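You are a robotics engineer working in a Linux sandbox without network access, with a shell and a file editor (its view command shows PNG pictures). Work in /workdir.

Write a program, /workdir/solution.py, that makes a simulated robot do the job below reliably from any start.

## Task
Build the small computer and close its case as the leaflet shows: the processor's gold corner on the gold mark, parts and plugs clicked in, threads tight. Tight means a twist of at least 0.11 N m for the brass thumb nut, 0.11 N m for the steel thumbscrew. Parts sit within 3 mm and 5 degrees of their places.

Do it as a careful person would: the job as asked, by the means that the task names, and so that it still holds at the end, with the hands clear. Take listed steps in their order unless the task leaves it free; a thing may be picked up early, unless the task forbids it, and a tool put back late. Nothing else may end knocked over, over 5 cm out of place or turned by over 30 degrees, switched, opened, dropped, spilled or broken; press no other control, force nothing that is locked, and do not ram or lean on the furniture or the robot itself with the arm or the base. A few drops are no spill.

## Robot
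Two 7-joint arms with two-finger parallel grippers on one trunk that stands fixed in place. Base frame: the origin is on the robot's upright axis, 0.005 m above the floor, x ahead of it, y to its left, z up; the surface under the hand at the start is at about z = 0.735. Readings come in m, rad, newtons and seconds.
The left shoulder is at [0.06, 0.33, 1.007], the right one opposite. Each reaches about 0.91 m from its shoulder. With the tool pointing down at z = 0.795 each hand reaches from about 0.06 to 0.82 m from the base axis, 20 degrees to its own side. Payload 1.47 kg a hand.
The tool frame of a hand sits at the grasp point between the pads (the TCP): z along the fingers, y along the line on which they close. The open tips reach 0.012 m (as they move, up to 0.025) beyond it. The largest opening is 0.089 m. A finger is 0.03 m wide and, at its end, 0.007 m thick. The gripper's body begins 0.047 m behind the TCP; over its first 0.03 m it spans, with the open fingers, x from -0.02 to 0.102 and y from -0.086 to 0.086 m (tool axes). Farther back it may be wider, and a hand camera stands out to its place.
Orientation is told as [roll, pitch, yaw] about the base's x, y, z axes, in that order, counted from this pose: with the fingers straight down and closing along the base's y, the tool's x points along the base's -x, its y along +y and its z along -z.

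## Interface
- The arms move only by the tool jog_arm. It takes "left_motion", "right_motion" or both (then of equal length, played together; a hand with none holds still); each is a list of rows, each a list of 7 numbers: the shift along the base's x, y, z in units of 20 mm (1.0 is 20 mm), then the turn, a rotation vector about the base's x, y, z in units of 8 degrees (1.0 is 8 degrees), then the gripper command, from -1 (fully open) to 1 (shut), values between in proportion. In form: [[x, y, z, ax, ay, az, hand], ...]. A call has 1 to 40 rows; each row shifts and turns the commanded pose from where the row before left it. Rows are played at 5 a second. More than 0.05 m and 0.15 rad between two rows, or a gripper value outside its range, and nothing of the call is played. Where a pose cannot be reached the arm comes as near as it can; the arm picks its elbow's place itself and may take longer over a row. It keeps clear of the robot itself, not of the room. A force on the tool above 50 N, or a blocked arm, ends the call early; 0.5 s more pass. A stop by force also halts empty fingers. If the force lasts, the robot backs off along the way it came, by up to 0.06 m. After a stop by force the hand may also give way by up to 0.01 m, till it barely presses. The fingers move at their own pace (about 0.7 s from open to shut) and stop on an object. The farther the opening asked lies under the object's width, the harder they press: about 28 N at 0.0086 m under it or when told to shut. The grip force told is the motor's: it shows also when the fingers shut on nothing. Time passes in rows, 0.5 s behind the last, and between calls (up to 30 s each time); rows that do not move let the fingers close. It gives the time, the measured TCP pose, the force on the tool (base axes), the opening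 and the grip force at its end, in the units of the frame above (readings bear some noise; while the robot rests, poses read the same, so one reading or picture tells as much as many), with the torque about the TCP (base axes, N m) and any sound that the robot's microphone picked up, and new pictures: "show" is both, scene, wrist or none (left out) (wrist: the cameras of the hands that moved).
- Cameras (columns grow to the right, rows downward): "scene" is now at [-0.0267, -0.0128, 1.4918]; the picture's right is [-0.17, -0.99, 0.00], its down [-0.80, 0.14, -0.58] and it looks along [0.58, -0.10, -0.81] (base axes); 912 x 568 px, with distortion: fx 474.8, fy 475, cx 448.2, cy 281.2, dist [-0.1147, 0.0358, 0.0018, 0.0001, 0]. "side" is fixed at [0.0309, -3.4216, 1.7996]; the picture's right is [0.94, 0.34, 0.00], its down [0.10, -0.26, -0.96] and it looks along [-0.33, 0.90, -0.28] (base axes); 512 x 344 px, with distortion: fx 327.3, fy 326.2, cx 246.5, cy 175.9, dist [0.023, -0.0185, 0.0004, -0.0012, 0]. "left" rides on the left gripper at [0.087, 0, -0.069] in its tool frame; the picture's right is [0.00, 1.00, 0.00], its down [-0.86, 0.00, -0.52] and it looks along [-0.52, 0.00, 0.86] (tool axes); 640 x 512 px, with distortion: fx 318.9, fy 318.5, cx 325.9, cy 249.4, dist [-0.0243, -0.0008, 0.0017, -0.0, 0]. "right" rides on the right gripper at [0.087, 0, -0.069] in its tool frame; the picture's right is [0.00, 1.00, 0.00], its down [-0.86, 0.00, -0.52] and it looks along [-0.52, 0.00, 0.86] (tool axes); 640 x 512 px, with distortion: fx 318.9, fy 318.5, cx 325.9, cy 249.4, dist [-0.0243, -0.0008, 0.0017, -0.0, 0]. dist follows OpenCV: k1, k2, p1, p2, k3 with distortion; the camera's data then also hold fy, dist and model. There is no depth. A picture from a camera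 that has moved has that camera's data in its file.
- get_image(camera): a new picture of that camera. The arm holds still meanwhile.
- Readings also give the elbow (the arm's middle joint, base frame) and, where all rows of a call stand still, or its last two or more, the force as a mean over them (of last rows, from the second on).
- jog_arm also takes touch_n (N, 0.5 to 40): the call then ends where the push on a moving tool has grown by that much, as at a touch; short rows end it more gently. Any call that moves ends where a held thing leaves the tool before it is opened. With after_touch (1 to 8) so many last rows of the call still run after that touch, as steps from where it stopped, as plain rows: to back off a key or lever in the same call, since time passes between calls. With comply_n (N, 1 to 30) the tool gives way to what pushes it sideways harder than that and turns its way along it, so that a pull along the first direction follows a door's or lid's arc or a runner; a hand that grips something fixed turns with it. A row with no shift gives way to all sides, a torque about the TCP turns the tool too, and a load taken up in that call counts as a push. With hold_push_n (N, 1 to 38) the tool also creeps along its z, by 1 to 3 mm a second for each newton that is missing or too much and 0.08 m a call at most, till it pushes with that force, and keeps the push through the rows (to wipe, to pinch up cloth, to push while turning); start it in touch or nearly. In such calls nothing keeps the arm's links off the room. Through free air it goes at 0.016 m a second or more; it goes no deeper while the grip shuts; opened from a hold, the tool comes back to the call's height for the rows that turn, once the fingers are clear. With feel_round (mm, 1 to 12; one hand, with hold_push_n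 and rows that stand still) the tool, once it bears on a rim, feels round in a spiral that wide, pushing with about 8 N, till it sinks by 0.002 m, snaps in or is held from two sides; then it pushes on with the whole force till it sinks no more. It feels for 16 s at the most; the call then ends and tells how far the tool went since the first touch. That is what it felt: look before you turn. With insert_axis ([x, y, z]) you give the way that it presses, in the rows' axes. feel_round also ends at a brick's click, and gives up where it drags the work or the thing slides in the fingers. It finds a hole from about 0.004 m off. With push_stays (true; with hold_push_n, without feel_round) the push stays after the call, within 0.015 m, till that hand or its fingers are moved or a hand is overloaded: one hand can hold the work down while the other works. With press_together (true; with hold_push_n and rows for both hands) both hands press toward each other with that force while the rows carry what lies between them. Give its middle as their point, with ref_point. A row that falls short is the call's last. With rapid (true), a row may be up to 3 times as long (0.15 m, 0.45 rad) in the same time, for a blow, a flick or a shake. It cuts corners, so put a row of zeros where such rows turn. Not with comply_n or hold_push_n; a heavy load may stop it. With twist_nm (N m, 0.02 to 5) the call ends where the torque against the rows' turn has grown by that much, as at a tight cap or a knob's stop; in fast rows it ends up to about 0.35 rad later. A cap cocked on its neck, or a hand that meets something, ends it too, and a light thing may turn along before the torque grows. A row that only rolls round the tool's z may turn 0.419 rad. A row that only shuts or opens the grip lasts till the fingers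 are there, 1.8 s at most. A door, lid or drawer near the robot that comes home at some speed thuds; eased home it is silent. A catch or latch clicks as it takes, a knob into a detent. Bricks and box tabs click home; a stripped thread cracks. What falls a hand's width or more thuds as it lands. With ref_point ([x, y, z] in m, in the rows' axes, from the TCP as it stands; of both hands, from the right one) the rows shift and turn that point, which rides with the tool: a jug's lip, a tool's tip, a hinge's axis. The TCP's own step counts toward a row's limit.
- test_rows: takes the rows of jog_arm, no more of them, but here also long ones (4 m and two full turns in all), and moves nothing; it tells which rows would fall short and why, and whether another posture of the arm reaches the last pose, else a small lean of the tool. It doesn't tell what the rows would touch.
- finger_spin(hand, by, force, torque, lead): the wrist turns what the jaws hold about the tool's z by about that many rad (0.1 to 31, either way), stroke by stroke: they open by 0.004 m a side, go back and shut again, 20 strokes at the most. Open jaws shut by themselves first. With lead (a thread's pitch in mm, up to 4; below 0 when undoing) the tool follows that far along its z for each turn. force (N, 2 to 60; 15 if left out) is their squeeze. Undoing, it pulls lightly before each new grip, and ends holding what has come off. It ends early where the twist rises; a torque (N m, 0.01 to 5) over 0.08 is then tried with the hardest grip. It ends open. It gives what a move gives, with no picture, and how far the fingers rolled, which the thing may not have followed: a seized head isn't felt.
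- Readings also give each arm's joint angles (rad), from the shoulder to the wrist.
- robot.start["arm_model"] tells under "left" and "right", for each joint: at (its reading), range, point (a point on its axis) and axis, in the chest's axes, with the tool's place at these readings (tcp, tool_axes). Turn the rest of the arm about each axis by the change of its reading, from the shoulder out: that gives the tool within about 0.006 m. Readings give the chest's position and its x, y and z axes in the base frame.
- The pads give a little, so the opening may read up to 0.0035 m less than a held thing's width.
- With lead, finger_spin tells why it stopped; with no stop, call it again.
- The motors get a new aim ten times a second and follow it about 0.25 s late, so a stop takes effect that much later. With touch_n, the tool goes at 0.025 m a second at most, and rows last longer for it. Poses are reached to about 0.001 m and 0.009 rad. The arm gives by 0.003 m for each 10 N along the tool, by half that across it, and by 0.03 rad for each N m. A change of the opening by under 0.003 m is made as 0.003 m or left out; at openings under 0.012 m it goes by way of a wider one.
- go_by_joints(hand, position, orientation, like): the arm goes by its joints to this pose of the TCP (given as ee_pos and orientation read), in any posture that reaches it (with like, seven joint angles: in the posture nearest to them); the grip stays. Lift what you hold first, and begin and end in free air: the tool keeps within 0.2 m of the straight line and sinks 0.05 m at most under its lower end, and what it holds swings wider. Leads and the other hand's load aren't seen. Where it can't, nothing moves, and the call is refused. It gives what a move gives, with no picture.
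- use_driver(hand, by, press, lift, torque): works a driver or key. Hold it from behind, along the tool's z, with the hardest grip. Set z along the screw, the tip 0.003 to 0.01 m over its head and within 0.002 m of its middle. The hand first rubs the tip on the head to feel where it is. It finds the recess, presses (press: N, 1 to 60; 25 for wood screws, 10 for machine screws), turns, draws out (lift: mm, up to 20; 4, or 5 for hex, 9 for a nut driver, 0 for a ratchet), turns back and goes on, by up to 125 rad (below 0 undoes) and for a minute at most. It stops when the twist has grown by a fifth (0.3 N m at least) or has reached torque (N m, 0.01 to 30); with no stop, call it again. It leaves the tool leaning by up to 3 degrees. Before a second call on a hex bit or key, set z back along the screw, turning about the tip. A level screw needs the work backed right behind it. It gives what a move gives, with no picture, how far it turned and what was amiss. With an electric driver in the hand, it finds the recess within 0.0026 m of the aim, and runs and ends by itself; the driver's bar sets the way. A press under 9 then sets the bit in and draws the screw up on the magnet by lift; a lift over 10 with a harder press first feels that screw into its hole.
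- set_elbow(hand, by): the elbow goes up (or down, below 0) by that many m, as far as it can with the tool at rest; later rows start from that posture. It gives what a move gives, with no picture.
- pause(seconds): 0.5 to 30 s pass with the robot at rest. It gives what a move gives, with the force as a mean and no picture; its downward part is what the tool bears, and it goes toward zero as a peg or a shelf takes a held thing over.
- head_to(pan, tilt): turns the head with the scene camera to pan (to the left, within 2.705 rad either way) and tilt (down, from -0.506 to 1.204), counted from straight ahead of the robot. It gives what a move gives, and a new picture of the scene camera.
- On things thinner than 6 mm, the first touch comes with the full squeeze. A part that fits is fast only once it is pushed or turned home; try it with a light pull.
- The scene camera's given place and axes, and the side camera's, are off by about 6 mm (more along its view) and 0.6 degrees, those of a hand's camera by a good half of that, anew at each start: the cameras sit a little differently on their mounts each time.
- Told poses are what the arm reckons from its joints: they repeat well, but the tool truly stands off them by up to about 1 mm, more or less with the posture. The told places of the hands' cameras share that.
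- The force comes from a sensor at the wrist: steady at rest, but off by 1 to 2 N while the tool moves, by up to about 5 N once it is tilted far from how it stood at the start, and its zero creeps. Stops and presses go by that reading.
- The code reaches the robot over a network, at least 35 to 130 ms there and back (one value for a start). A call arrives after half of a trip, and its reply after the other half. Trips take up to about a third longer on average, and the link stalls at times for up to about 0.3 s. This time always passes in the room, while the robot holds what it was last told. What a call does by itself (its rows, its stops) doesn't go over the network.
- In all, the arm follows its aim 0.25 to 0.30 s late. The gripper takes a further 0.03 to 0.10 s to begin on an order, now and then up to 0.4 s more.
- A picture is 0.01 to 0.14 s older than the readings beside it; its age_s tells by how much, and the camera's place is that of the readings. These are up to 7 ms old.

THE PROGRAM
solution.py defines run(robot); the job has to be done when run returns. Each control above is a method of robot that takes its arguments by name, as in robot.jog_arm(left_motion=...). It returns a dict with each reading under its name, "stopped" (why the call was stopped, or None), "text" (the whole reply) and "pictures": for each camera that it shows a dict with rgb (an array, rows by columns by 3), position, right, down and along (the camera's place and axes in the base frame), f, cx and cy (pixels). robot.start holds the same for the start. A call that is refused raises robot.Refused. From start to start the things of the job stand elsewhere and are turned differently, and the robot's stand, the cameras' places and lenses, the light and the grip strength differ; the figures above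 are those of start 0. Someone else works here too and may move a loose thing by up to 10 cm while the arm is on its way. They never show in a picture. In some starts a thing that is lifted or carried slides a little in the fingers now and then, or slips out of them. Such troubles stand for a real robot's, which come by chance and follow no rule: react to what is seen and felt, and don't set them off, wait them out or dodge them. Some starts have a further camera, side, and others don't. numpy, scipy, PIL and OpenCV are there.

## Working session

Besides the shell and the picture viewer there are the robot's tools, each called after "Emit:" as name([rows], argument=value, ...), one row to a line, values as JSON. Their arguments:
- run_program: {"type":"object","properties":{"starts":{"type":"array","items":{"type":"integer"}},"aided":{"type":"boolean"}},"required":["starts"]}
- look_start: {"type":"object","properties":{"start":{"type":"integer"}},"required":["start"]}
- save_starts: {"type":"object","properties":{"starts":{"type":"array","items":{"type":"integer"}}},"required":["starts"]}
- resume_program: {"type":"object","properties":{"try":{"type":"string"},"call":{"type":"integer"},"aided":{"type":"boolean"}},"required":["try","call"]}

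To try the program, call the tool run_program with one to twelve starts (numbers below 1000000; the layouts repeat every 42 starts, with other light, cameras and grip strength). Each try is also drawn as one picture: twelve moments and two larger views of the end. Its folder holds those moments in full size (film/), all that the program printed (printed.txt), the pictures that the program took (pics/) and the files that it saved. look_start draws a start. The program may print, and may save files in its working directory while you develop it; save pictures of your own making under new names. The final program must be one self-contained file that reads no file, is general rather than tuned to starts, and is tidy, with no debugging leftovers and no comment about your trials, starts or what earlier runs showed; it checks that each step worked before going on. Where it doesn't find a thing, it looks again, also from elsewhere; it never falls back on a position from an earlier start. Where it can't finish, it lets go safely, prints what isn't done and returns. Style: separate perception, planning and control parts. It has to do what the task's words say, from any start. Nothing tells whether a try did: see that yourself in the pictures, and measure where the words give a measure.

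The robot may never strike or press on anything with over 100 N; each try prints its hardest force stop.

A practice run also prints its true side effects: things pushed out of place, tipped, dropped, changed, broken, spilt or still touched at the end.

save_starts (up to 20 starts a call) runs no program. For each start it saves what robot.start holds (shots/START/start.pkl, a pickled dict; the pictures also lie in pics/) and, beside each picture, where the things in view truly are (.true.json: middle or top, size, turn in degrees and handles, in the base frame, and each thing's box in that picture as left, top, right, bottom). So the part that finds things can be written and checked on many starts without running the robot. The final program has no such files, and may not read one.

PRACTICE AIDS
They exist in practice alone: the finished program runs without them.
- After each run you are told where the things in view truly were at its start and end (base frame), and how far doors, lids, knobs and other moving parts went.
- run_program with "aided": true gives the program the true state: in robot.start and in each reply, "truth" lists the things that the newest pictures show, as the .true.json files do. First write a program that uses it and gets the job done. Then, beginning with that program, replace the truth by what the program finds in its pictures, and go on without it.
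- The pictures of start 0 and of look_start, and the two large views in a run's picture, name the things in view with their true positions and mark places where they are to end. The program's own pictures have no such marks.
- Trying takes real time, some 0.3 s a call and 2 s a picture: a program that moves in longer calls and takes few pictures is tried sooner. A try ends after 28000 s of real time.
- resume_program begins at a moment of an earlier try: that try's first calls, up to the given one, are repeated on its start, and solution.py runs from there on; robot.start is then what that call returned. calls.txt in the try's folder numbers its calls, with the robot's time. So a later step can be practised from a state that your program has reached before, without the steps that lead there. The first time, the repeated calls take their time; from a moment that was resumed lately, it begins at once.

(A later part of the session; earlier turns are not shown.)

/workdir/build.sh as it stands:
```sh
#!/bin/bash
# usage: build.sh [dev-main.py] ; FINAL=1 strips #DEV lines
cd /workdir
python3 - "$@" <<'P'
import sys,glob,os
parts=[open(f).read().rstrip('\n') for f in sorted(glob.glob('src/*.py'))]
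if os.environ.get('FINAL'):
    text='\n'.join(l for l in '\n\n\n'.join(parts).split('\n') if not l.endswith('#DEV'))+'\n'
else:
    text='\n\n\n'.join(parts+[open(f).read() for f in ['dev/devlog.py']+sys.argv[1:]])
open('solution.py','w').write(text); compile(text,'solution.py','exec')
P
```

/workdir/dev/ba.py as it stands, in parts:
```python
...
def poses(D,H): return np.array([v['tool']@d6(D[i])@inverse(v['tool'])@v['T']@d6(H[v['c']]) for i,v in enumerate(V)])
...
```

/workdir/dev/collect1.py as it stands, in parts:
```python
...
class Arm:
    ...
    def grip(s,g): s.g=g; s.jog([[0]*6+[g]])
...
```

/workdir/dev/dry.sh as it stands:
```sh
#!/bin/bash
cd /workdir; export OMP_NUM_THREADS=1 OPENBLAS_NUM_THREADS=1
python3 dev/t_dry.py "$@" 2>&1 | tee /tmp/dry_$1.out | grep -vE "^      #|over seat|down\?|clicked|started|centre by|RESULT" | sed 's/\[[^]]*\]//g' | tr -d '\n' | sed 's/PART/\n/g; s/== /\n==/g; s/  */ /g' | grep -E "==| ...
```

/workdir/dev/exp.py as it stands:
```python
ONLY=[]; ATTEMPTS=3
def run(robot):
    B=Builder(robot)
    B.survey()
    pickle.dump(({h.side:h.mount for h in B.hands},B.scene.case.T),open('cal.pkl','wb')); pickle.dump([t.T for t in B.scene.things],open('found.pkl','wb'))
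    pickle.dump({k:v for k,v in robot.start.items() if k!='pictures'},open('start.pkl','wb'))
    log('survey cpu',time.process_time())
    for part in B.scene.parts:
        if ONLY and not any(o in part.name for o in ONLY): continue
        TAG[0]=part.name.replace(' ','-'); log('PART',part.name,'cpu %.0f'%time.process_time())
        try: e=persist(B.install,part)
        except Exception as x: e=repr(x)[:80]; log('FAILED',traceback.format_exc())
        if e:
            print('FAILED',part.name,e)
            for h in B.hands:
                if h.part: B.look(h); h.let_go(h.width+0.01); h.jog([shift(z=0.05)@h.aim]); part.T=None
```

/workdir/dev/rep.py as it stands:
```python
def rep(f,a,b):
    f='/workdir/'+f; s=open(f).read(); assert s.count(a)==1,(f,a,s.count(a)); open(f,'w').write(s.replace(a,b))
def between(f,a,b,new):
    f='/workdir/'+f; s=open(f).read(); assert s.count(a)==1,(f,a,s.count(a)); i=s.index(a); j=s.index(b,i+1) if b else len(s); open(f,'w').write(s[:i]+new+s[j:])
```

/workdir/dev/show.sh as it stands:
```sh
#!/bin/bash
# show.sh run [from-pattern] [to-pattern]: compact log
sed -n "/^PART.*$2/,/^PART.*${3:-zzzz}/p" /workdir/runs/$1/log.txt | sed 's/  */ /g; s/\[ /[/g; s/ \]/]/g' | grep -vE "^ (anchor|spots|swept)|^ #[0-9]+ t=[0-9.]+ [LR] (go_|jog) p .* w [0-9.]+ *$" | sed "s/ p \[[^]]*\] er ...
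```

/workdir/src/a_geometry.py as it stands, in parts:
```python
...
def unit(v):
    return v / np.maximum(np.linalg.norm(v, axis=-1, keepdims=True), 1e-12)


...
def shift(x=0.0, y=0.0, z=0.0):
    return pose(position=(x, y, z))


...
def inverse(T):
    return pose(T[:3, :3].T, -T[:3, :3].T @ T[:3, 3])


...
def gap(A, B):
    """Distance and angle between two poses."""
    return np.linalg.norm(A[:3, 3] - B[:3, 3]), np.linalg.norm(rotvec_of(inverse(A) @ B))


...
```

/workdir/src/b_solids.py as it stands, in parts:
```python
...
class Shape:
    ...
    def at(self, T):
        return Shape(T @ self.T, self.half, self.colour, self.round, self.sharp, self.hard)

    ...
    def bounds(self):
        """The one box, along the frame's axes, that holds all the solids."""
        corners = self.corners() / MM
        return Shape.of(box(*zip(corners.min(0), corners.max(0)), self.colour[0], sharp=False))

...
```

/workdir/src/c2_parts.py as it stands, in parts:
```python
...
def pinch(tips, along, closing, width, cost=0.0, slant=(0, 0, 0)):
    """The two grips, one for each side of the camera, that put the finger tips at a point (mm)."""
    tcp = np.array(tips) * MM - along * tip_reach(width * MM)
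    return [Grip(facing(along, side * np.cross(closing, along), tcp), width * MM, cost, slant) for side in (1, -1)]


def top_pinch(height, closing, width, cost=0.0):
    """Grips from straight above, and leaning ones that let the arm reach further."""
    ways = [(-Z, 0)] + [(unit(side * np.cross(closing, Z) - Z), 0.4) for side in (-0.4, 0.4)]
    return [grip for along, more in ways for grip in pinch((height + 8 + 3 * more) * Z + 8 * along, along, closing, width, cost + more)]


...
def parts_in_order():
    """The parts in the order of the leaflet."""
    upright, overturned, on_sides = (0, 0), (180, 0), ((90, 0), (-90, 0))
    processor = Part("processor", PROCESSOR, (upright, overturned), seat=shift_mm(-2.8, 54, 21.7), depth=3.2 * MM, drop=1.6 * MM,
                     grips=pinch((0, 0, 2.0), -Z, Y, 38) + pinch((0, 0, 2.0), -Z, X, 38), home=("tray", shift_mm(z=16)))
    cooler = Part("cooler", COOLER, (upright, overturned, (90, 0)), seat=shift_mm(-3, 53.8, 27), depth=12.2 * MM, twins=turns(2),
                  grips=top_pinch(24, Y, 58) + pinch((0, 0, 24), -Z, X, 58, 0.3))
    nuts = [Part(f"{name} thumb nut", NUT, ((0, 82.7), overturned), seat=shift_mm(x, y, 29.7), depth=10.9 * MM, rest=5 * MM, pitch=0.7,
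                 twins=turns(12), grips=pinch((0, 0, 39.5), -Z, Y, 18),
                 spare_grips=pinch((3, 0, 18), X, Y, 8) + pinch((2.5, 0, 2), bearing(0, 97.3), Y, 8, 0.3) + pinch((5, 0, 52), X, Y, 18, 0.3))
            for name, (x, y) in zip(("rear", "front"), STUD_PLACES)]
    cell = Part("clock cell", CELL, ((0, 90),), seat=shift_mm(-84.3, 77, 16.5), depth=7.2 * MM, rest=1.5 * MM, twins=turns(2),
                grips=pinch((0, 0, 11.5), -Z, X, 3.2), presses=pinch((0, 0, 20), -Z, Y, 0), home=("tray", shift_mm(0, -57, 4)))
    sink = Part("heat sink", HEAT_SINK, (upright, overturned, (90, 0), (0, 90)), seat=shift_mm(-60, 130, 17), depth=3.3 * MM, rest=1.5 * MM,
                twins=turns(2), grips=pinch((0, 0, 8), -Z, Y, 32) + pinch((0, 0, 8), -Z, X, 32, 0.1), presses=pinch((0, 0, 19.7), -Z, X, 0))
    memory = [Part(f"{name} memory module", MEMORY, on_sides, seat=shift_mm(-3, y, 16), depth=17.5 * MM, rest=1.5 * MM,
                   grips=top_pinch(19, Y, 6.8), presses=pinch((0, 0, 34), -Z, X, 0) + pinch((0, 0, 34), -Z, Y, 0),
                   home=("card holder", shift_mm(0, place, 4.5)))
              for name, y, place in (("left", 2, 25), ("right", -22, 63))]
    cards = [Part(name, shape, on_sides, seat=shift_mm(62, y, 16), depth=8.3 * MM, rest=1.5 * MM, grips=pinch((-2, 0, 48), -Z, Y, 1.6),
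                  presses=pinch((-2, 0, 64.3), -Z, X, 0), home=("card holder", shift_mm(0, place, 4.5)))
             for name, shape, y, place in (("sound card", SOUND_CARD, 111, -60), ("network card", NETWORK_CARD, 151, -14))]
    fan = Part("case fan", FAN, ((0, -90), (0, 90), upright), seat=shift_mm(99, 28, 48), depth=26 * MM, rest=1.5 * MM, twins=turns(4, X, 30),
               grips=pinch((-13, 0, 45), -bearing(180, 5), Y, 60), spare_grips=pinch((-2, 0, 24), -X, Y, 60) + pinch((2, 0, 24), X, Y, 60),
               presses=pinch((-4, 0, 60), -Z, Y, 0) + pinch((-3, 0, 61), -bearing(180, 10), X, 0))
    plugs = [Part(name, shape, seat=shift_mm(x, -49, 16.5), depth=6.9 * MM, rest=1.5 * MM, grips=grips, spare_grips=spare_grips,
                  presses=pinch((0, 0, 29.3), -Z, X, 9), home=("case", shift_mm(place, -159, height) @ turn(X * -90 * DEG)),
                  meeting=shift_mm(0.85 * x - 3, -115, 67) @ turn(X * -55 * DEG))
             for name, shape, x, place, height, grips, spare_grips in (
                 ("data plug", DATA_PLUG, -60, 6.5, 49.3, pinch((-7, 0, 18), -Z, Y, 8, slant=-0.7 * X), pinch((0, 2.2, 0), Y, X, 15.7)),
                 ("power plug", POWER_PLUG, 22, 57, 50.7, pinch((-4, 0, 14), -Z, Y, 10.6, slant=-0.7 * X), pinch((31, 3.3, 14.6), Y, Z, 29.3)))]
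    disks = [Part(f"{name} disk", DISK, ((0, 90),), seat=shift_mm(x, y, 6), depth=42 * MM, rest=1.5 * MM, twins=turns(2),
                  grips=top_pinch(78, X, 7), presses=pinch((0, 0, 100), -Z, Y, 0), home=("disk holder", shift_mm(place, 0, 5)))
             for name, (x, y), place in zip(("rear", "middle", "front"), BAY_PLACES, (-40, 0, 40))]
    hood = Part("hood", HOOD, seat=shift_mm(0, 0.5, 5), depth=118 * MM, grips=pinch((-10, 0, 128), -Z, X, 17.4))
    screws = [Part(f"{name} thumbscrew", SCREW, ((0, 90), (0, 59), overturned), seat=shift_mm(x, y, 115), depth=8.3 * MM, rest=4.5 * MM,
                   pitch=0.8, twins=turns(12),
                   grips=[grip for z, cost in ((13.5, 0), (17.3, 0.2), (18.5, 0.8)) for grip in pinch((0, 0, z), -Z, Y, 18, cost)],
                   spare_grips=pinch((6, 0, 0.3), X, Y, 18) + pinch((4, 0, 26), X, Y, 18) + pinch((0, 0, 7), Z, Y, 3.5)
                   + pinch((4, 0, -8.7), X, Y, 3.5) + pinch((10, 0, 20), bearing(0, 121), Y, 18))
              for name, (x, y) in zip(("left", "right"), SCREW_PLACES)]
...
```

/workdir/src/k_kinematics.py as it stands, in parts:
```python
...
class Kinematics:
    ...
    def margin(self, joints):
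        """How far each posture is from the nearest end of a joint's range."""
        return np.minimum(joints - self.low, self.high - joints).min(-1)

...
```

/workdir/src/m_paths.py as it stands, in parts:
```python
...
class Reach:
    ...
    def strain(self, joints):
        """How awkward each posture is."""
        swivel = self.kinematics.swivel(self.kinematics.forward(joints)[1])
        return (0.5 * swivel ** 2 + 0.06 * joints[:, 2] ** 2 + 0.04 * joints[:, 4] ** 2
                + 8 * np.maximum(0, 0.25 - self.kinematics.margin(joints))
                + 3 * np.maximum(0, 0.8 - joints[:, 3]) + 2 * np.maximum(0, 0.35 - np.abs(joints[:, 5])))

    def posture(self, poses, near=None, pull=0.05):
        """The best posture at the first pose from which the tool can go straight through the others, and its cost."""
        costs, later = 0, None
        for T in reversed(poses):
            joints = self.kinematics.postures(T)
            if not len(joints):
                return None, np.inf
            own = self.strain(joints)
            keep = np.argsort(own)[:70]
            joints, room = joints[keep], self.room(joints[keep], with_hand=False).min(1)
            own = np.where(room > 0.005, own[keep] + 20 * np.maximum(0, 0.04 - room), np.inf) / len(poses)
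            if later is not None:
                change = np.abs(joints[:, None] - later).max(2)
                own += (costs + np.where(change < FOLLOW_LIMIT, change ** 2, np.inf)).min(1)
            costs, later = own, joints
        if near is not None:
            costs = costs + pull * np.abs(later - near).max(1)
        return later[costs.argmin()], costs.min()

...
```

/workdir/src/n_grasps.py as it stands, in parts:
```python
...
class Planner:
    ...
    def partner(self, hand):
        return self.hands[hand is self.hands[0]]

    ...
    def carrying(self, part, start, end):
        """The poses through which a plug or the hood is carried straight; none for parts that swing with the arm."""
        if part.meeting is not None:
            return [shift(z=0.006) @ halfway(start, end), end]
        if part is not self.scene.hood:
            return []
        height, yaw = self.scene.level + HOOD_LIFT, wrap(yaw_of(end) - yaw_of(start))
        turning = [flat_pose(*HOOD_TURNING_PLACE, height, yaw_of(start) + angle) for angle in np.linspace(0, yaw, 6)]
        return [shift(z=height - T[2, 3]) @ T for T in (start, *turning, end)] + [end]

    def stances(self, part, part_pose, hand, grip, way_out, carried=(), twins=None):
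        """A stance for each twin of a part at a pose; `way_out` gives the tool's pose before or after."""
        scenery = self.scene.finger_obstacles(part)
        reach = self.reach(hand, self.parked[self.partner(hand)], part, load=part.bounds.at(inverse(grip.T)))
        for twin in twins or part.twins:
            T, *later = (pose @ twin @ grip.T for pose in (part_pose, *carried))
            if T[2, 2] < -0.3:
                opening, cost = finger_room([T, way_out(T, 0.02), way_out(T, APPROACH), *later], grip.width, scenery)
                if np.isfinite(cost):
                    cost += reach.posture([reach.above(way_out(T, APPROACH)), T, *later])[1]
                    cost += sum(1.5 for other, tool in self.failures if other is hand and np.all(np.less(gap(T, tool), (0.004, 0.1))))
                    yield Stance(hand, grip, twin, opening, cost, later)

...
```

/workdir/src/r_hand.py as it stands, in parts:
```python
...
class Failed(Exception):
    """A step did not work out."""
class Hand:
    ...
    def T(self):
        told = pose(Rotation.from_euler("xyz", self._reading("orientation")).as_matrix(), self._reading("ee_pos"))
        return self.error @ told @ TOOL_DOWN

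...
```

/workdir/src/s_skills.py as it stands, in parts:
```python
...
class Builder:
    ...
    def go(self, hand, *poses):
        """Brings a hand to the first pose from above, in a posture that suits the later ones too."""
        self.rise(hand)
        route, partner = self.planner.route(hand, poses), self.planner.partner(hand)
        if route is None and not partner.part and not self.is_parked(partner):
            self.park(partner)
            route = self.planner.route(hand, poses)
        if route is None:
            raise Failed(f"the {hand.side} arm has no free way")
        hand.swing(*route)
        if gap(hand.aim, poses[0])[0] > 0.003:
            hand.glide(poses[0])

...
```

```bash
cd /workdir && cat > /tmp/e.py <<'E'
exec(open('dev/rep.py').read())
rep('src/c2_parts.py','''def top_pinch(height, closing, width, cost=0.0):
    """Grips from straight above, and leaning ones that let the arm reach further."""
    ways = [(-Z, 0)] + [(unit(side * np.cross(closing, Z) - Z), 0.4) for side in (-0.4, 0.4)]
    return [grip for along, more in ways for grip in pinch((height + 8 + 3 * more) * Z + 8 * along, along, closing, width, cost + more)]
''','''def top_pinch(tips, closing, width, slant=(0, 0, 0)):
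    """Grips from straight above, and leaning ones that let the arm reach further."""
    ways = [(-Z, 0)] + [(unit(side * np.cross(closing, Z) - Z), 0.4) for side in (-0.4, 0.4)]
    return [grip for along, cost in ways for grip in pinch(tips + (8 + 3 * cost) * Z + 8 * along, along, closing, width, cost, slant)]
''')
rep('src/c2_parts.py','top_pinch(24,','top_pinch(24 * Z,')
rep('src/c2_parts.py','top_pinch(19,','top_pinch(19 * Z,')
rep('src/c2_parts.py','top_pinch(78,','top_pinch(78 * Z,')
rep('src/c2_parts.py','pinch((-7, 0, 18), -Z, Y, 8, slant=-0.7 * X)','top_pinch((-7, 0, 18), Y, 8, -0.7 * X)')
rep('src/c2_parts.py','pinch((-4, 0, 14), -Z, Y, 10.6, slant=-0.7 * X)','top_pinch((-4, 0, 14), Y, 10.6, -0.7 * X)')
rep('src/m_paths.py','own[keep] + 20 * np.maximum(0, 0.04 - room), np.inf) / len(poses)','own[keep] / len(poses) + 1500 * np.maximum(0, 0.045 - room) ** 2, np.inf)')
rep('src/m_paths.py','8 * np.maximum(0, 0.25 - self.kinematics.margin(joints))','32 * np.maximum(0, 0.25 - self.kinematics.margin(joints)) ** 2')
rep('src/n_grasps.py','''        return [shift(z=height - T[2, 3]) @ T for T in (start, *turning, end)] + [end]''','''        nearer = shift(*self.scene.case.T[:3, 0] * min(0, 0.62 - start[0, 3])) @ start
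        return [shift(z=0.04) @ start] + [shift(z=height - T[2, 3]) @ T for T in (nearer, *turning, end)] + [end]''')
rep('src/n_grasps.py','''        reach = self.reach(hand, self.parked[self.partner(hand)], part, load=part.bounds.at(inverse(grip.T)))
''','''        load = None if grip in part.presses else part.bounds.at(inverse(grip.T))
        reach = self.reach(hand, self.parked[self.partner(hand)], part, load=load)
''')
rep('src/n_grasps.py','''                    cost += sum(1.5 for other, tool in self.failures if other is hand and np.all(np.less(gap(T, tool), (0.004, 0.1))))
''','''                    cost += sum(1 + (gap(T, tool)[1] < 0.1) for other, tool in self.failures if other is hand and gap(T, tool)[0] < 0.06)
''')
rep('src/s_skills.py','''        if route is None:
            raise Failed(f"the {hand.side} arm has no free way")''','''        if route is None:
            self.planner.failures.append((hand, poses[0]))
            raise Failed(f"the {hand.side} arm has no free way")''')
rep('dev/dry.sh','RESULT"','RESULT|FELT|top at|cpu"')
E
python3 /tmp/e.py; (dev/dry.sh 2 5 8 > /tmp/a.txt & dev/dry.sh 3 4 6 > /tmp/b.txt; wait; cat /tmp/a.txt /tmp/b.txt | grep -E "==|FAILED|plug|aside|hood|cost ([89]|[0-9][0-9])\.")
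```

```text
==start 2views 18
 front thumb nut pick right 8 cost 9.36 width 18.0 open 35.9 hand over 2 cost 6.22 + 0.65 hand over 0 cost 3.47 + 0.51 seat cost 0.72 open 35.9 
 data plug pick right 6 cost 7.22 width 15.7 open 19.9 hand over 1 cost 4.62 + 0.00 seat cost 0.65 open 16.8 
 power plug pick right 8 cost 12.52 width 37.0 open 45.8 set aside FAILED power plug the fingers have no room to take it
 hood pick right 0 cost 2.73 width 17.4 open 35.3 seat cost 0.18 open 35.3 
 left thumbscrew pick right 16 cost 11.39 width 22.0 open 39.9 set aside pick right 16 cost 13.14 width 13.7 open 31.6 set aside pick right 16 cost 13.14 width 13.7 open 31.6 set aside pick 
 right thumbscrewFAILED right thumbscrew it was not foundcalls 626 time 1109.0000000000434
==start 5views 18
 case fan pick left 6 cost 11.23 width 25.0 open 42.9 set aside pick left 6 cost 11.24 width 60.0 open 77.9 set aside pick left 6 cost 11.24 width 60.0 open 77.9 set aside pick left 6 cost 1
 data plug pick right 6 cost 6.85 width 15.7 open 19.9 hand over 1 cost 4.19 + 0.00 seat cost 0.64 open 16.8 
 power plug pick right 6 cost 7.93 width 29.3 open 42.0 hand over 5 cost 5.42 + 0.00 seat cost 1.39 open 16.8 
 hood pick right 0 cost 1.53 width 17.4 open 35.3 seat cost 0.18 open 35.3 
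 left thumbscrewFAILED left thumbscrew the fingers have no room to take it
==start 8views 18
 front thumb nut pick right 8 cost 9.77 width 48.8 open 66.7 hand over 2 cost 6.38 + 0.64 hand over 1 cost 3.51 + 0.47 seat cost 0.76 open 35.9 
 sound card pick left 2 cost 2.14 width 1.6 open 19.5 seat cost 0.08 open 19.5 FAILED sound card it is not fast in its seat
 case fan pick left 6 cost 11.23 width 60.0 open 77.9 set aside pick left 6 cost 11.23 width 60.0 open 77.9 set aside pick left 6 cost 11.23 width 60.0 open 77.9 set aside pick left 6 cost 1
 data plug pick right 6 cost 6.81 width 15.7 open 19.9 hand over 1 cost 4.11 + 0.00 seat cost 0.64 open 16.8 
 power plug pick right 6 cost 7.73 width 29.3 open 42.0 hand over 0 cost 5.28 + 0.00 seat cost 1.59 open 16.8 
 hoodFAILED hood the fingers have no room to take it
 left thumbscrew pick right 16 cost 11.80 width 18.0 open 30.7 set aside pick right 16 cost 13.15 width 13.7 open 31.6 set aside pick right 16 cost 13.15 width 13.7 open 31.6 set aside pick 
 right thumbscrew pick left 16 cost 12.09 width 22.0 open 39.9 set aside pick left 16 cost 13.14 width 13.7 open 31.6 set aside pick left 16 cost 13.14 width 13.7 open 31.6 set aside pick le
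==start 3views 18
 data plug pick left 7 cost 7.20 width 15.7 open 19.9 hand over 0 cost 4.45 + 0.00 FAILED data plug the right arm has no free way
 power plug pick right 8 cost 12.00 width 37.0 open 54.9 set aside FAILED power plug the fingers have no room to take it
 hood pick right 1 cost 2.68 width 17.4 open 35.3 seat cost 0.17 open 35.3 
==start 4views 18
 front thumb nut pick right 8 cost 9.52 width 10.2 open 28.1 hand over 5 cost 6.52 + 1.10 hand over 0 cost 3.47 + 0.51 seat cost 0.72 open 35.9 
 case fanFAILED case fan the fingers have no room to take it
 data plug pick right 6 cost 7.26 width 15.7 open 19.9 hand over 3 cost 4.68 + 0.00 seat cost 0.64 open 16.8 
 power plug pick right 6 cost 8.21 width 29.3 open 42.0 hand over 0 cost 5.49 + 0.00 seat cost 1.40 open 16.8 
 hood pick right 1 cost 2.22 width 17.4 open 35.3 seat cost 0.18 open 35.3 
 right thumbscrew pick right 16 cost 11.58 width 18.0 open 35.9 set aside FAILED right thumbscrew the fingers have no room to take itcalls 1207 time 1021.5000000000366
==start 6views 18
 data plug pick right 6 cost 7.17 width 15.7 open 19.9 hand over 1 cost 4.34 + 0.00 seat cost 0.65 open 16.8 
 power plug pick right 6 cost 7.51 width 29.3 open 42.0 hand over 0 cost 4.99 + 0.00 seat cost 1.40 open 16.8 
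 hood pick right 0 cost 1.38 width 17.4 open 35.3 seat cost 0.17 open 35.3 
```

```bash
cd /workdir && ./build.sh dev/exp.py && (while sleep 60; do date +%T; free -m | sed -n 2p; ps -eo rss,pcpu,comm --sort=-rss | sed -n 2,3p; done > /tmp/mem.log 2>&1 &)
```

```text
(no output)
```

Emit:
run_program(starts=[0,1,6,7])

```text
start 0: the program ran to its end; ended at 2829 s after 1267 calls; force stops 1, the hardest at 50 N; side effects: none; picture: runs/014_start0/film.png
truly, at the start (base frame, m): black case hood middle [0.526, -0.434, 0.811], turned 178.0 degrees; square processor middle [0.415, 0.077, 0.753], turned -104.0 degrees; low fan cooler middle [0.462, 0.261, 0.755], turned -102.0 degrees; blue memory module middle [0.751, 0.386, 0.757], turned -113.0 degrees; blue memory module middle [0.737, 0.351, 0.757], turned -113.0 degrees; green network card middle [0.719, 0.306, 0.778], turned -113.0 degrees; red sound card middle [0.702, 0.263, 0.778], turned -113.0 degrees; solid-state disk middle [0.552, 0.373, 0.79], turned -108.0 degrees; solid-state disk middle [0.514, 0.386, 0.79], turned -108.0 degrees; solid-state disk middle [0.476, 0.398, 0.79], turned -108.0 degrees; clock cell middle [0.401, 0.022, 0.749], turned -104.0 degrees; brass thumb nut middle [0.733, 0.145, 0.742], turned -134.0 degrees; brass thumb nut middle [0.366, 0.149, 0.742], turned -28.0 degrees; orange heat sink middle [0.612, 0.466, 0.745], turned -45.0 degrees; white case fan middle [0.555, 0.182, 0.747], turned 76.0 degrees; black power plug middle [0.572, -0.214, 0.786], turned 76.0 degrees
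truly, at the end (base frame, m): black case hood middle [0.555, -0.082, 0.832], turned -99.0 degrees; low fan cooler middle [0.561, -0.007, 0.782], turned -104.0 degrees; green network card middle [0.644, 0.065, 0.789], turned -104.0 degrees; red sound card middle [0.635, 0.027, 0.789], turned -104.0 degrees; steel thumbscrew middle [0.433, 0.158, 0.744], turned 15.0 degrees; steel thumbscrew middle [0.35, 0.037, 0.744], turned -101.0 degrees; small parts holder middle [0.386, -0.041, 0.743], turned -104.0 degrees; open computer chassis middle [0.551, -0.058, 0.796], turned -104.0 degrees; disk holder middle [0.513, 0.386, 0.75], turned -107.0 degrees
FAILED clock cell it is not fast in its seat
FAILED left memory module it did not go into its seat
FAILED right memory module it did not go into its seat
FAILED case fan it is not fast in its seat
FAILED data plug it did not go into its seat
FAILED power plug it did not go into its seat
FAILED rear disk it did not go into its seat
FAILED middle disk it is not in the fingers
FAILED front disk it did not go into its seat
FAILED hood it did not go into its seat
FAILED left thumbscrew the fingers have no room to take it
FAILED right thumbscrew the fingers have no room to take it

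start 1: the program ran to its end; ended at 3146 s after 1274 calls; force stops 0; side effects: none; picture: runs/014_start1/film.png
truly, at the start (base frame, m): black case hood middle [0.362, -0.483, 0.817], turned -97.0 degrees; square processor middle [0.362, 0.039, 0.76], turned -100.0 degrees; low fan cooler middle [0.479, 0.223, 0.761], turned -108.0 degrees; blue memory module middle [0.672, 0.253, 0.763], turned -110.0 degrees; blue memory module middle [0.659, 0.218, 0.763], turned -110.0 degrees; green network card middle [0.644, 0.171, 0.784], turned -110.0 degrees; red sound card middle [0.628, 0.128, 0.784], turned -110.0 degrees; solid-state disk middle [0.479, 0.342, 0.796], turned -122.0 degrees; solid-state disk middle [0.445, 0.363, 0.796], turned -122.0 degrees; solid-state disk middle [0.411, 0.384, 0.796], turned -122.0 degrees; clock cell middle [0.353, -0.017, 0.755], turned -100.0 degrees; brass thumb nut middle [0.312, 0.008, 0.748], turned 4.0 degrees; brass thumb nut middle [0.372, -0.085, 0.748], turned 171.0 degrees; orange heat sink middle [0.45, 0.125, 0.751], turned -173.0 degrees; white case fan middle [0.372, 0.143, 0.754], turned -31.0 degrees; black power plug middle [0.549, -0.259, 0.793], turned 80.0 degrees
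truly, at the end (base frame, m): black case hood middle [0.518, -0.106, 0.823], turned -100.0 degrees; low fan cooler middle [0.522, -0.053, 0.788], turned -100.0 degrees; red sound card middle [0.594, -0.015, 0.795], turned -99.0 degrees; white case fan middle [0.619, -0.096, 0.821], turned 146.0 degrees; steel thumbscrew middle [0.606, -0.199, 0.868], turned -83.0 degrees; steel thumbscrew middle [0.632, -0.046, 0.868], turned 156.0 degrees; open computer chassis middle [0.516, -0.105, 0.802], turned -99.0 degrees; small parts holder middle [0.342, -0.081, 0.75], turned -100.0 degrees; disk holder middle [0.444, 0.363, 0.756], turned -122.0 degrees; card holder middle [0.647, 0.188, 0.755], turned -110.0 degrees
FAILED clock cell it is not in the fingers
FAILED left memory module it did not go into its seat
FAILED right memory module it did not go into its seat
FAILED case fan it is not fast in its seat
FAILED data plug it did not go into its seat
FAILED power plug it did not go into its seat
FAILED rear disk it did not go into its seat
FAILED middle disk it did not go into its seat
FAILED front disk it did not go into its seat

start 6: the program ran to its end; ended at 2909 s after 1261 calls; force stops 0; side effects: none; picture: runs/014_start6/film.png
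truly, at the start (base frame, m): black case hood middle [0.479, -0.437, 0.815], turned 151.0 degrees; square processor middle [0.367, 0.122, 0.757], turned -98.0 degrees; low fan cooler middle [0.396, 0.243, 0.759], turned 35.0 degrees; blue memory module middle [0.679, 0.404, 0.761], turned -99.0 degrees; blue memory module middle [0.673, 0.366, 0.761], turned -99.0 degrees; green network card middle [0.667, 0.318, 0.782], turned -99.0 degrees; red sound card middle [0.66, 0.272, 0.782], turned -99.0 degrees; solid-state disk middle [0.529, 0.408, 0.794], turned -82.0 degrees; solid-state disk middle [0.489, 0.402, 0.794], turned -82.0 degrees; solid-state disk middle [0.45, 0.396, 0.794], turned -82.0 degrees; clock cell middle [0.359, 0.065, 0.752], turned -98.0 degrees; brass thumb nut middle [0.258, -0.316, 0.746], turned 155.0 degrees; brass thumb nut middle [0.318, 0.071, 0.747], turned -88.0 degrees; orange heat sink middle [0.619, 0.191, 0.749], turned -111.0 degrees; white case fan middle [0.725, 0.167, 0.751], turned -87.0 degrees; black power plug middle [0.539, -0.193, 0.79], turned 79.0 degrees
truly, at the end (base frame, m): black case hood middle [0.515, -0.037, 0.876], turned -102.0 degrees; low fan cooler middle [0.518, 0.015, 0.786], turned -102.0 degrees; green network card middle [0.6, 0.089, 0.793], turned -102.0 degrees; red sound card middle [0.592, 0.05, 0.793], turned -103.0 degrees; clock cell middle [0.428, 0.059, 0.756], turned -115.0 degrees; white case fan middle [0.613, -0.032, 0.819], turned -38.0 degrees; steel thumbscrew middle [0.312, -0.202, 0.747], turned 104.0 degrees; small parts holder middle [0.35, 0.001, 0.747], turned -98.0 degrees; open computer chassis middle [0.51, -0.037, 0.8], turned -102.0 degrees; disk holder middle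 [0.49, 0.401, 0.754], turned -81.0 degrees
FAILED clock cell it did not go into its seat
FAILED left memory module it did not go into its seat
FAILED right memory module it did not go into its seat
FAILED case fan it slipped out of the fingers
FAILED data plug it did not go into its seat
FAILED power plug the fingers met something
FAILED rear disk it did not go into its seat
FAILED middle disk it did not go into its seat
FAILED front disk it did not go into its seat
FAILED hood it did not go into its seat
FAILED left thumbscrew the fingers have no room to take it
FAILED right thumbscrew the fingers have no room to take it

start 7: the program ran to its end; ended at 2771 s after 1239 calls; force stops 2, the hardest at 71 N; side effects: none; picture: runs/014_start7/film.png
truly, at the start (base frame, m): black case hood middle [0.507, -0.434, 0.823], turned -84.0 degrees; square processor middle [0.356, 0.095, 0.765], turned -81.0 degrees; low fan cooler middle [0.403, 0.239, 0.767], turned -103.0 degrees; blue memory module middle [0.574, 0.436, 0.769], turned -82.0 degrees; blue memory module middle [0.579, 0.398, 0.769], turned -82.0 degrees; green network card middle [0.588, 0.35, 0.79], turned -82.0 degrees; red sound card middle [0.594, 0.305, 0.79], turned -82.0 degrees; solid-state disk middle [0.45, 0.386, 0.802], turned -115.0 degrees; solid-state disk middle [0.414, 0.403, 0.802], turned -115.0 degrees; solid-state disk middle [0.377, 0.42, 0.802], turned -115.0 degrees; clock cell middle [0.366, 0.038, 0.76], turned -81.0 degrees; brass thumb nut middle [0.394, -0.229, 0.754], turned 83.0 degrees; brass thumb nut middle [0.306, 0.159, 0.754], turned -78.0 degrees; orange heat sink middle [0.545, 0.235, 0.757], turned -110.0 degrees; white case fan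 middle [0.274, 0.305, 0.759], turned 80.0 degrees; black power plug middle [0.617, -0.157, 0.798], turned 98.0 degrees
truly, at the end (base frame, m): black case hood middle [0.541, -0.019, 0.829], turned -82.0 degrees; low fan cooler middle [0.53, 0.032, 0.794], turned 98.0 degrees; green network card middle [0.582, 0.129, 0.801], turned -81.0 degrees; red sound card middle [0.587, 0.09, 0.801], turned -81.0 degrees; steel thumbscrew middle [0.632, 0.072, 0.873], turned 30.0 degrees; steel thumbscrew middle [0.561, 0.177, 0.756], turned 18.0 degrees; small parts holder middle [0.376, -0.026, 0.755], turned -81.0 degrees; disk holder middle [0.414, 0.403, 0.762], turned -115.0 degrees; card holder middle [0.583, 0.366, 0.76], turned -82.0 degrees; open computer chassis middle [0.54, -0.02, 0.808], turned -82.0 degrees; leaflet middle [0.807, 0.306, 0.879], turned -80.0 degrees
FAILED left memory module it did not go into its seat
FAILED right memory module it did not go into its seat
FAILED case fan it is not fast in its seat
FAILED data plug it did not go into its seat
FAILED power plug it did not go into its seat
FAILED rear disk it did not go into its seat
FAILED middle disk it did not go into its seat
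FAILED front disk it did not go into its seat
FAILED right thumbscrew it is not in the fingers
```

```bash
cd /workdir; tail -12 /tmp/mem.log | head -8; for s in 0 1 6 7; do echo == $s; grep -E "FELT|RESULT" runs/014_start$s/log.txt | sed 's/  */ /g'; done | cut -c1-90 | paste - - | head -70
```

```text
05:46:43
Mem:            3984         571        3293          13         354        3413
180004 3.8 python3.13
160676 4.0 python3.13
05:47:43
Mem:            3984         471        3405          13         342        3513
180176 4.6 python3.13
16892  0.1 python3.13
== 0	 FELT processor [-0.2 -0.2 1.6 -0.1 0.1 0.1]
 RESULT processor [-0.2 -0. -0.3 0.4 -0.9 0. ]	 FELT cooler [ 0.2 0.5 0.1 0.3 0.1 -0.2]
 RESULT cooler [ 0.2 0.2 -0. -0.3 0.5 -0.5]	 RESULT rear thumb nut [-0.8 1. -4.3 -1. -2.5 0. ]
 RESULT front thumb nut [ 0.4 3. -1.8 2.1 -0.8 -0. ]	 FELT clock cell [ -2. 3.6 -11.6 -0.2 0. 0.2]
 RESULT clock cell [-1.7 0.4 -0.8 -0. 0.1 -0.4]	 FELT clock cell [-1.4 -0.6 -4.1 -0.2 0.3 -0.2]
 RESULT clock cell [-1.5 -0.4 -1.1 0. -0.4 -0.2]	 FELT clock cell [-2.1 -1. -3.1 0.1 -0. 0. ]
 RESULT clock cell [-1.8 -1.1 -1.1 -0. -0.3 0. ]	 FELT heat sink [ 0.6 -0.4 1.5 -0.3 -0.1 0.1]
 RESULT heat sink [ 0.5 -0.4 1.8 -0.2 -0.2 -0.3]	 FELT sound card [-0.5 0.1 0.3 0.3 -0.2 0.1]
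 RESULT sound card [-0.6 -0.3 0.6 0. 0.2 -0. ]	 FELT network card [-0.2 -0. -0.2 0.1 -0.1 -0.2]
 RESULT network card [-0.1 0.5 -0.1 0.8 -0.3 -0.2]	 FELT case fan [-0.6 0. -8.8 -0.3 -0.1 0.1]
 RESULT case fan [ 0.2 0.3 1.9 -0.1 -0.2 -0.1]	 FELT case fan [-0.2 -0.4 -7. -0.2 -0.4 0.1]
 RESULT case fan [-0.3 0.2 1.8 -0.4 0.3 0.3]	 FELT case fan [-0.4 -0.3 -8.5 -0.1 -0. -0.1]
 RESULT case fan [-0.1 -0.1 1.8 -0.3 0.2 0.2]	== 1
 FELT processor [-0. -0.2 1.6 0. -0.4 -0.3]	 RESULT processor [ 0. 0.2 0.1 -0.3 -0.2 0.2]
 FELT cooler [-0.1 0.2 0.2 0.2 -0.1 -0.1]	 RESULT cooler [-0.5 0.6 -0.1 0.1 0.3 -0.6]
 RESULT rear thumb nut [ 2.4 2.1 -2.8 1.2 -1.4 -0. ]	 RESULT front thumb nut [-1. 2.7 -2.8 1.4 -0. -0. ]
 FELT heat sink [ 0.3 -0.2 0.1 0.1 -0.3 -0.2]	 RESULT heat sink [-0.7 -0.3 1.9 -0.7 -0.1 -0.5]
 FELT sound card [-0.7 0.2 -0.1 0.2 -0. 0.1]	 RESULT sound card [-0.8 0.3 -0.3 0.4 0.1 0. ]
 FELT network card [-0.1 0.2 -0.1 0.2 -0.3 -0.1]	 RESULT network card [ 0.1 -0.2 -0.1 0.1 -0.5 -0.2]
 FELT case fan [-1.8 0.9 -8.4 0.3 0.5 0. ]	 RESULT case fan [ 0.6 0.4 2. 0. 0. -0. ]
 FELT case fan [-0.7 -0.4 -7.8 -0.2 -0.2 0. ]	 RESULT case fan [-0.6 0.1 1.8 -0.3 0.7 0.1]
 FELT case fan [-0.6 -0.3 -9.4 -0. -0.2 0.1]	 RESULT case fan [-0.5 -1.2 2. -0.1 0.6 0.2]
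 FELT hood [-0.5 -0. 0.3 -0.2 0.1 0.1]	 RESULT hood [-0.4 1.1 1.1 0.3 0.1 0. ]
 RESULT left thumbscrew [-5.1 -1.1 -5.2 1.3 2.6 0. ]	 RESULT right thumbscrew [-2.9 3.4 -2.7 0.5 1.9 0. ]
== 6	 FELT processor [-0.5 -0.2 1.4 -0.1 0.3 0.2]
 RESULT processor [-0.3 -0.2 0.3 0.1 -0.4 -0.1]	 FELT cooler [ 0.1 0.2 -0.1 -0.1 -0.1 -0.1]
 RESULT cooler [-0.1 0.1 -0.2 -0.4 0.1 -0.1]	 RESULT rear thumb nut [-0.4 -0.1 -0.5 0.2 0.1 0. ]
 RESULT front thumb nut [ 1.1 -1. -2.8 -3. -3.6 0.1]	 FELT heat sink [ 0.4 -0.2 0.3 0. 0.4 0.2]
 RESULT heat sink [ 0.1 -0.4 1.1 0. 0.5 0.1]	 FELT sound card [-0.6 -0.5 0. 0.2 -0.2 -0.4]
 RESULT sound card [ 0.1 -0.1 -0.3 0.3 -0.7 -1. ]	 FELT network card [-0.4 -0.2 0.9 -0.1 -0.1 0.1]
 RESULT network card [-0.2 0.1 -0.2 0.4 -0.4 -0.6]	 FELT case fan [ -1.1 -0.6 -10.2 -0.1 -0.1 -0. ]
 RESULT case fan [-0.3 0.1 1.7 -0.3 0.2 0.4]	 FELT case fan [-0.4 0.5 -6.7 0.2 -0.4 -0.2]
 RESULT case fan [ 0.5 0.2 2. -0.1 -0.5 0.1]	 FELT power plug [ 0.3 -0.3 -4.9 0.2 -0.1 -0.2]
 RESULT power plug [-0.1 0.1 -4.9 4.9 7. 0.7]	== 7
 FELT processor [-0.8 -0.4 1.7 -0.2 -0.1 -0.3]	 RESULT processor [-0. 0.1 0.3 -0.5 0. 0.3]
 FELT cooler [ 0.1 0.3 -0.1 0.1 0.1 -0.2]	 RESULT cooler [ 0.1 0.7 -0.1 0.1 -0. -0. ]
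 RESULT rear thumb nut [-0. 0.8 -0.2 0.5 0. 0. ]	 RESULT front thumb nut [-3.1 -2.1 -2. -1.6 2.6 -0. ]
 FELT clock cell [ -1.6 -1.3 -10.1 -0.1 0.5 0.1]	 RESULT clock cell [-1.7 -0.1 -1. 0. -0.1 -0.2]
 FELT clock cell [-1.3 -3.8 -3.2 -0.5 0.1 0.3]	 RESULT clock cell [-1.6 -1.4 -1.1 -0. -0.4 0.2]
 FELT clock cell [ -1.3 -1.8 -12.4 -0.1 0.4 -0.3]	 RESULT clock cell [-1.5 0.2 -0.1 -0. 0.3 -2.3]
 FELT heat sink [-0.5 -0.5 -4.2 -1. -0.9 -0.1]	 RESULT heat sink [-0.7 0.2 1.4 1. -0.6 0.8]
 FELT sound card [ 0.3 0.2 -0.5 0.1 -0.3 0.2]	 RESULT sound card [ 0.2 0.3 -0.2 0.4 -0.3 0.7]
 FELT network card [ 0. -0.9 0.1 0.3 -0.3 -0. ]	 RESULT network card [ 0.4 -0.1 -0.5 0.1 -1. 0.4]
 FELT case fan [ -0.8 0.5 -11.2 0.2 -0.2 -0.1]	 RESULT case fan [ 0.2 0.3 2.1 -0.1 0. 0.1]
 FELT case fan [ -1.7 0.6 -11. 0.1 -0.2 0.1]	 RESULT case fan [-0.1 -0.2 1.6 0.1 0.3 -0.2]
 FELT case fan [ 0. 0.6 -3.5 0.2 0. 0.1]	 RESULT case fan [ 0.4 -0.4 2. 0.2 -0.4 -0.2]
 FELT hood [ 0.3 -1.3 1.8 -0.2 0.1 -0. ]	 RESULT hood [ 0.7 0.2 1. 0.3 -0.1 0. ]
 RESULT left thumbscrew [-0.9 -2.2 -0.8 0.6 -0.1 -0. ]	
```

```bash
cd /workdir && W=170 dev/show.sh 014_start7 "left mem" "right mem" | head -60
```

```text
PART left memory module cpu 76
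 pick left 1 cost 0.74 width 6.8 open 24.7 [581.4 396.8 794.4 -180. -0. 8.1]
 follow card holder near 0.35 far 0.35 c 0.36 n 728 moved [-0.45 -1.35 0. 0. -0. -0.29]
 follow left memory module near 0.53 far 0.53 c 0.62 n 140 moved [-1.61 2.45 -0.13 -0. -0.01 0.03]
 #388 L jog {'touch_n': 6} F [-0.8 -0.9 0.8] w 24.9 
 seat cost 0.70 open 15.6 [537.9 -20.9 805.9 -180. -0.1 7.9]
 follow left memory module near 0.59 far 0.60 c 0.47 n 385 moved [0.36 -0.17 -0.43 0.06 -0.04 0.03]
 over seat [1.21 -0.38 25.87 0.29 0.04 -0.04]
 #401 L jog {'touch_n': 3} F [-0.6 -1. 1.3] w 6.4 TOUCH 
 down? [0.31 0.06 15.07 0.29 -0.02 -0.04]
 wiggled 0.6 [0.29 0.15 15.07 -0.4 -0.02 0.01]
 down? [0.32 0.22 15.07 -0.17 -0.07 0.01]
 wiggled 1.2 [0.25 -0.15 14.67 -0.4 -0.02 -0.04]
 down? [0.28 -0.07 14.67 -0.17 -0.07 -0.1]
 wiggled 1.8000000000000003 [0.37 0.42 12.87 -0.28 0.04 0.01]
 #408 L jog {'touch_n': 3} F [0.6 -1.7 -1.2] w 6.4 TOUCH 
 down? [0.3 -0.07 11.37 -0.28 0.04 0.01]
 wiggled 1.8000000000000003 [0.27 0.48 10.67 -0.22 0.04 0.01]
 down? [0.26 0.6 10.67 0.06 0.04 0.01]
 wiggled 2.6000000000000005 [0.37 0.71 9.77 -0.05 -0.07 0.01]
 #413 L jog {'touch_n': 3} F [-1.2 -2. 0.5] w 6.4 TOUCH 
 down? [0.37 0.69 9.67 0.06 0.04 0.01]
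 wiggled 2.6000000000000005 [0.47 0.56 8.87 0.06 0.16 0.01]
 #416 L jog {'touch_n': 3} F [-1.1 -2.3 1.1] w 6.4 TOUCH 
 down? [0.48 0.66 8.87 0.06 0.16 0.01]
 wiggled 2.6000000000000005 [0.48 0.49 8.47 -0.17 0.16 0.01]
FAILED it did not go into its seat
 seat cost 0.70 open 15.6 [537.5 -21. 805.5 179.9 -0.1 7.9]
 follow left memory module near 0.61 far 0.60 c 0.42 n 385 moved [0.01 0.09 0.02 -0.24 -0.08 -0.05]
 over seat [0.94 -0.68 25.86 -0.45 0.26 -0.]
 #427 L jog {'touch_n': 3} F [-0.5 -0.6 1.4] w 6.4 TOUCH 
 down? [0.73 -0.26 15.36 -0.11 -0.14 -0.]
 wiggled 0.6 [0.7 0.36 15.26 0.18 -0.03 0.11]
 down? [0.68 0.39 15.27 0.35 -0.03 0.11]
 wiggled 1.2 [0.61 0.36 15.06 0.18 0.09 0.06]
 down? [0.7 0.45 15.16 0.3 -0.03 -0.]
 wiggled 1.8000000000000003 [0.7 0.27 15.06 0.07 -0.03 0.11]
 down? [0.68 0.26 15.06 0.18 -0.03 0.11]
 wiggled 2.6000000000000005 [0.51 0.48 13.06 0.18 -0.03 -0.]
 #436 L jog {'touch_n': 3} F [1. -1.7 -0.9] w 6.4 TOUCH 
 down? [0.67 0.01 11.76 0.3 0.32 -0.]
 wiggled 2.6000000000000005 [0.35 0.5 11.16 -0.22 -0.03 -0.]
FAILED it did not go into its seat
 seat cost 0.70 open 15.6 [537.3 -21. 805.5 -179.8 -0.2 7.9]
 follow left memory module near 0.60 far 0.60 c 0.42 n 385 moved [-0.09 -0.1 -0.59 0.17 0.2 0.04]
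 over seat [0.35 -0.21 25.72 -0.16 -0.04 -0.09]
 #447 L jog {'touch_n': 3} F [-0.6 -1.1 1.] w 6.4 TOUCH 
 down? [0.64 -0.12 15.12 -0.16 -0.04 -0.09]
 wiggled 0.6 [0.49 0.41 14.92 0.13 0.07 0.02]
 down? [0.56 0.4 15.02 0.24 -0.04 0.03]
 wiggled 1.2 [0.55 0.38 14.92 0.36 -0.04 0.03]
 down? [0.45 0.4 14.92 0.36 -0.04 0.03]
 wiggled 1.8000000000000003 [0.55 0.38 14.72 0.36 -0.04 0.03]
 down? [0.52 0.36 14.72 0.59 -0.04 0.03]
 wiggled 2.6000000000000005 [0.46 0.4 12.72 0.24 -0.04 0.03]
 #456 L jog {'touch_n': 3} F [0.1 -1.2 0.4] w 6.4 TOUCH 
 down? [0.54 0.31 12.32 0.18 0.24 -0.09]
 wiggled 2.6000000000000005 [0.47 0.32 10.02 -0.1 -0.04 0.03]
 #459 L jog {'touch_n': 3} F [0.8 -2.1 -0.8] w 6.4 TOUCH 
 down? [0.51 0.13 9.12 -0.04 0.13 0.02]
```

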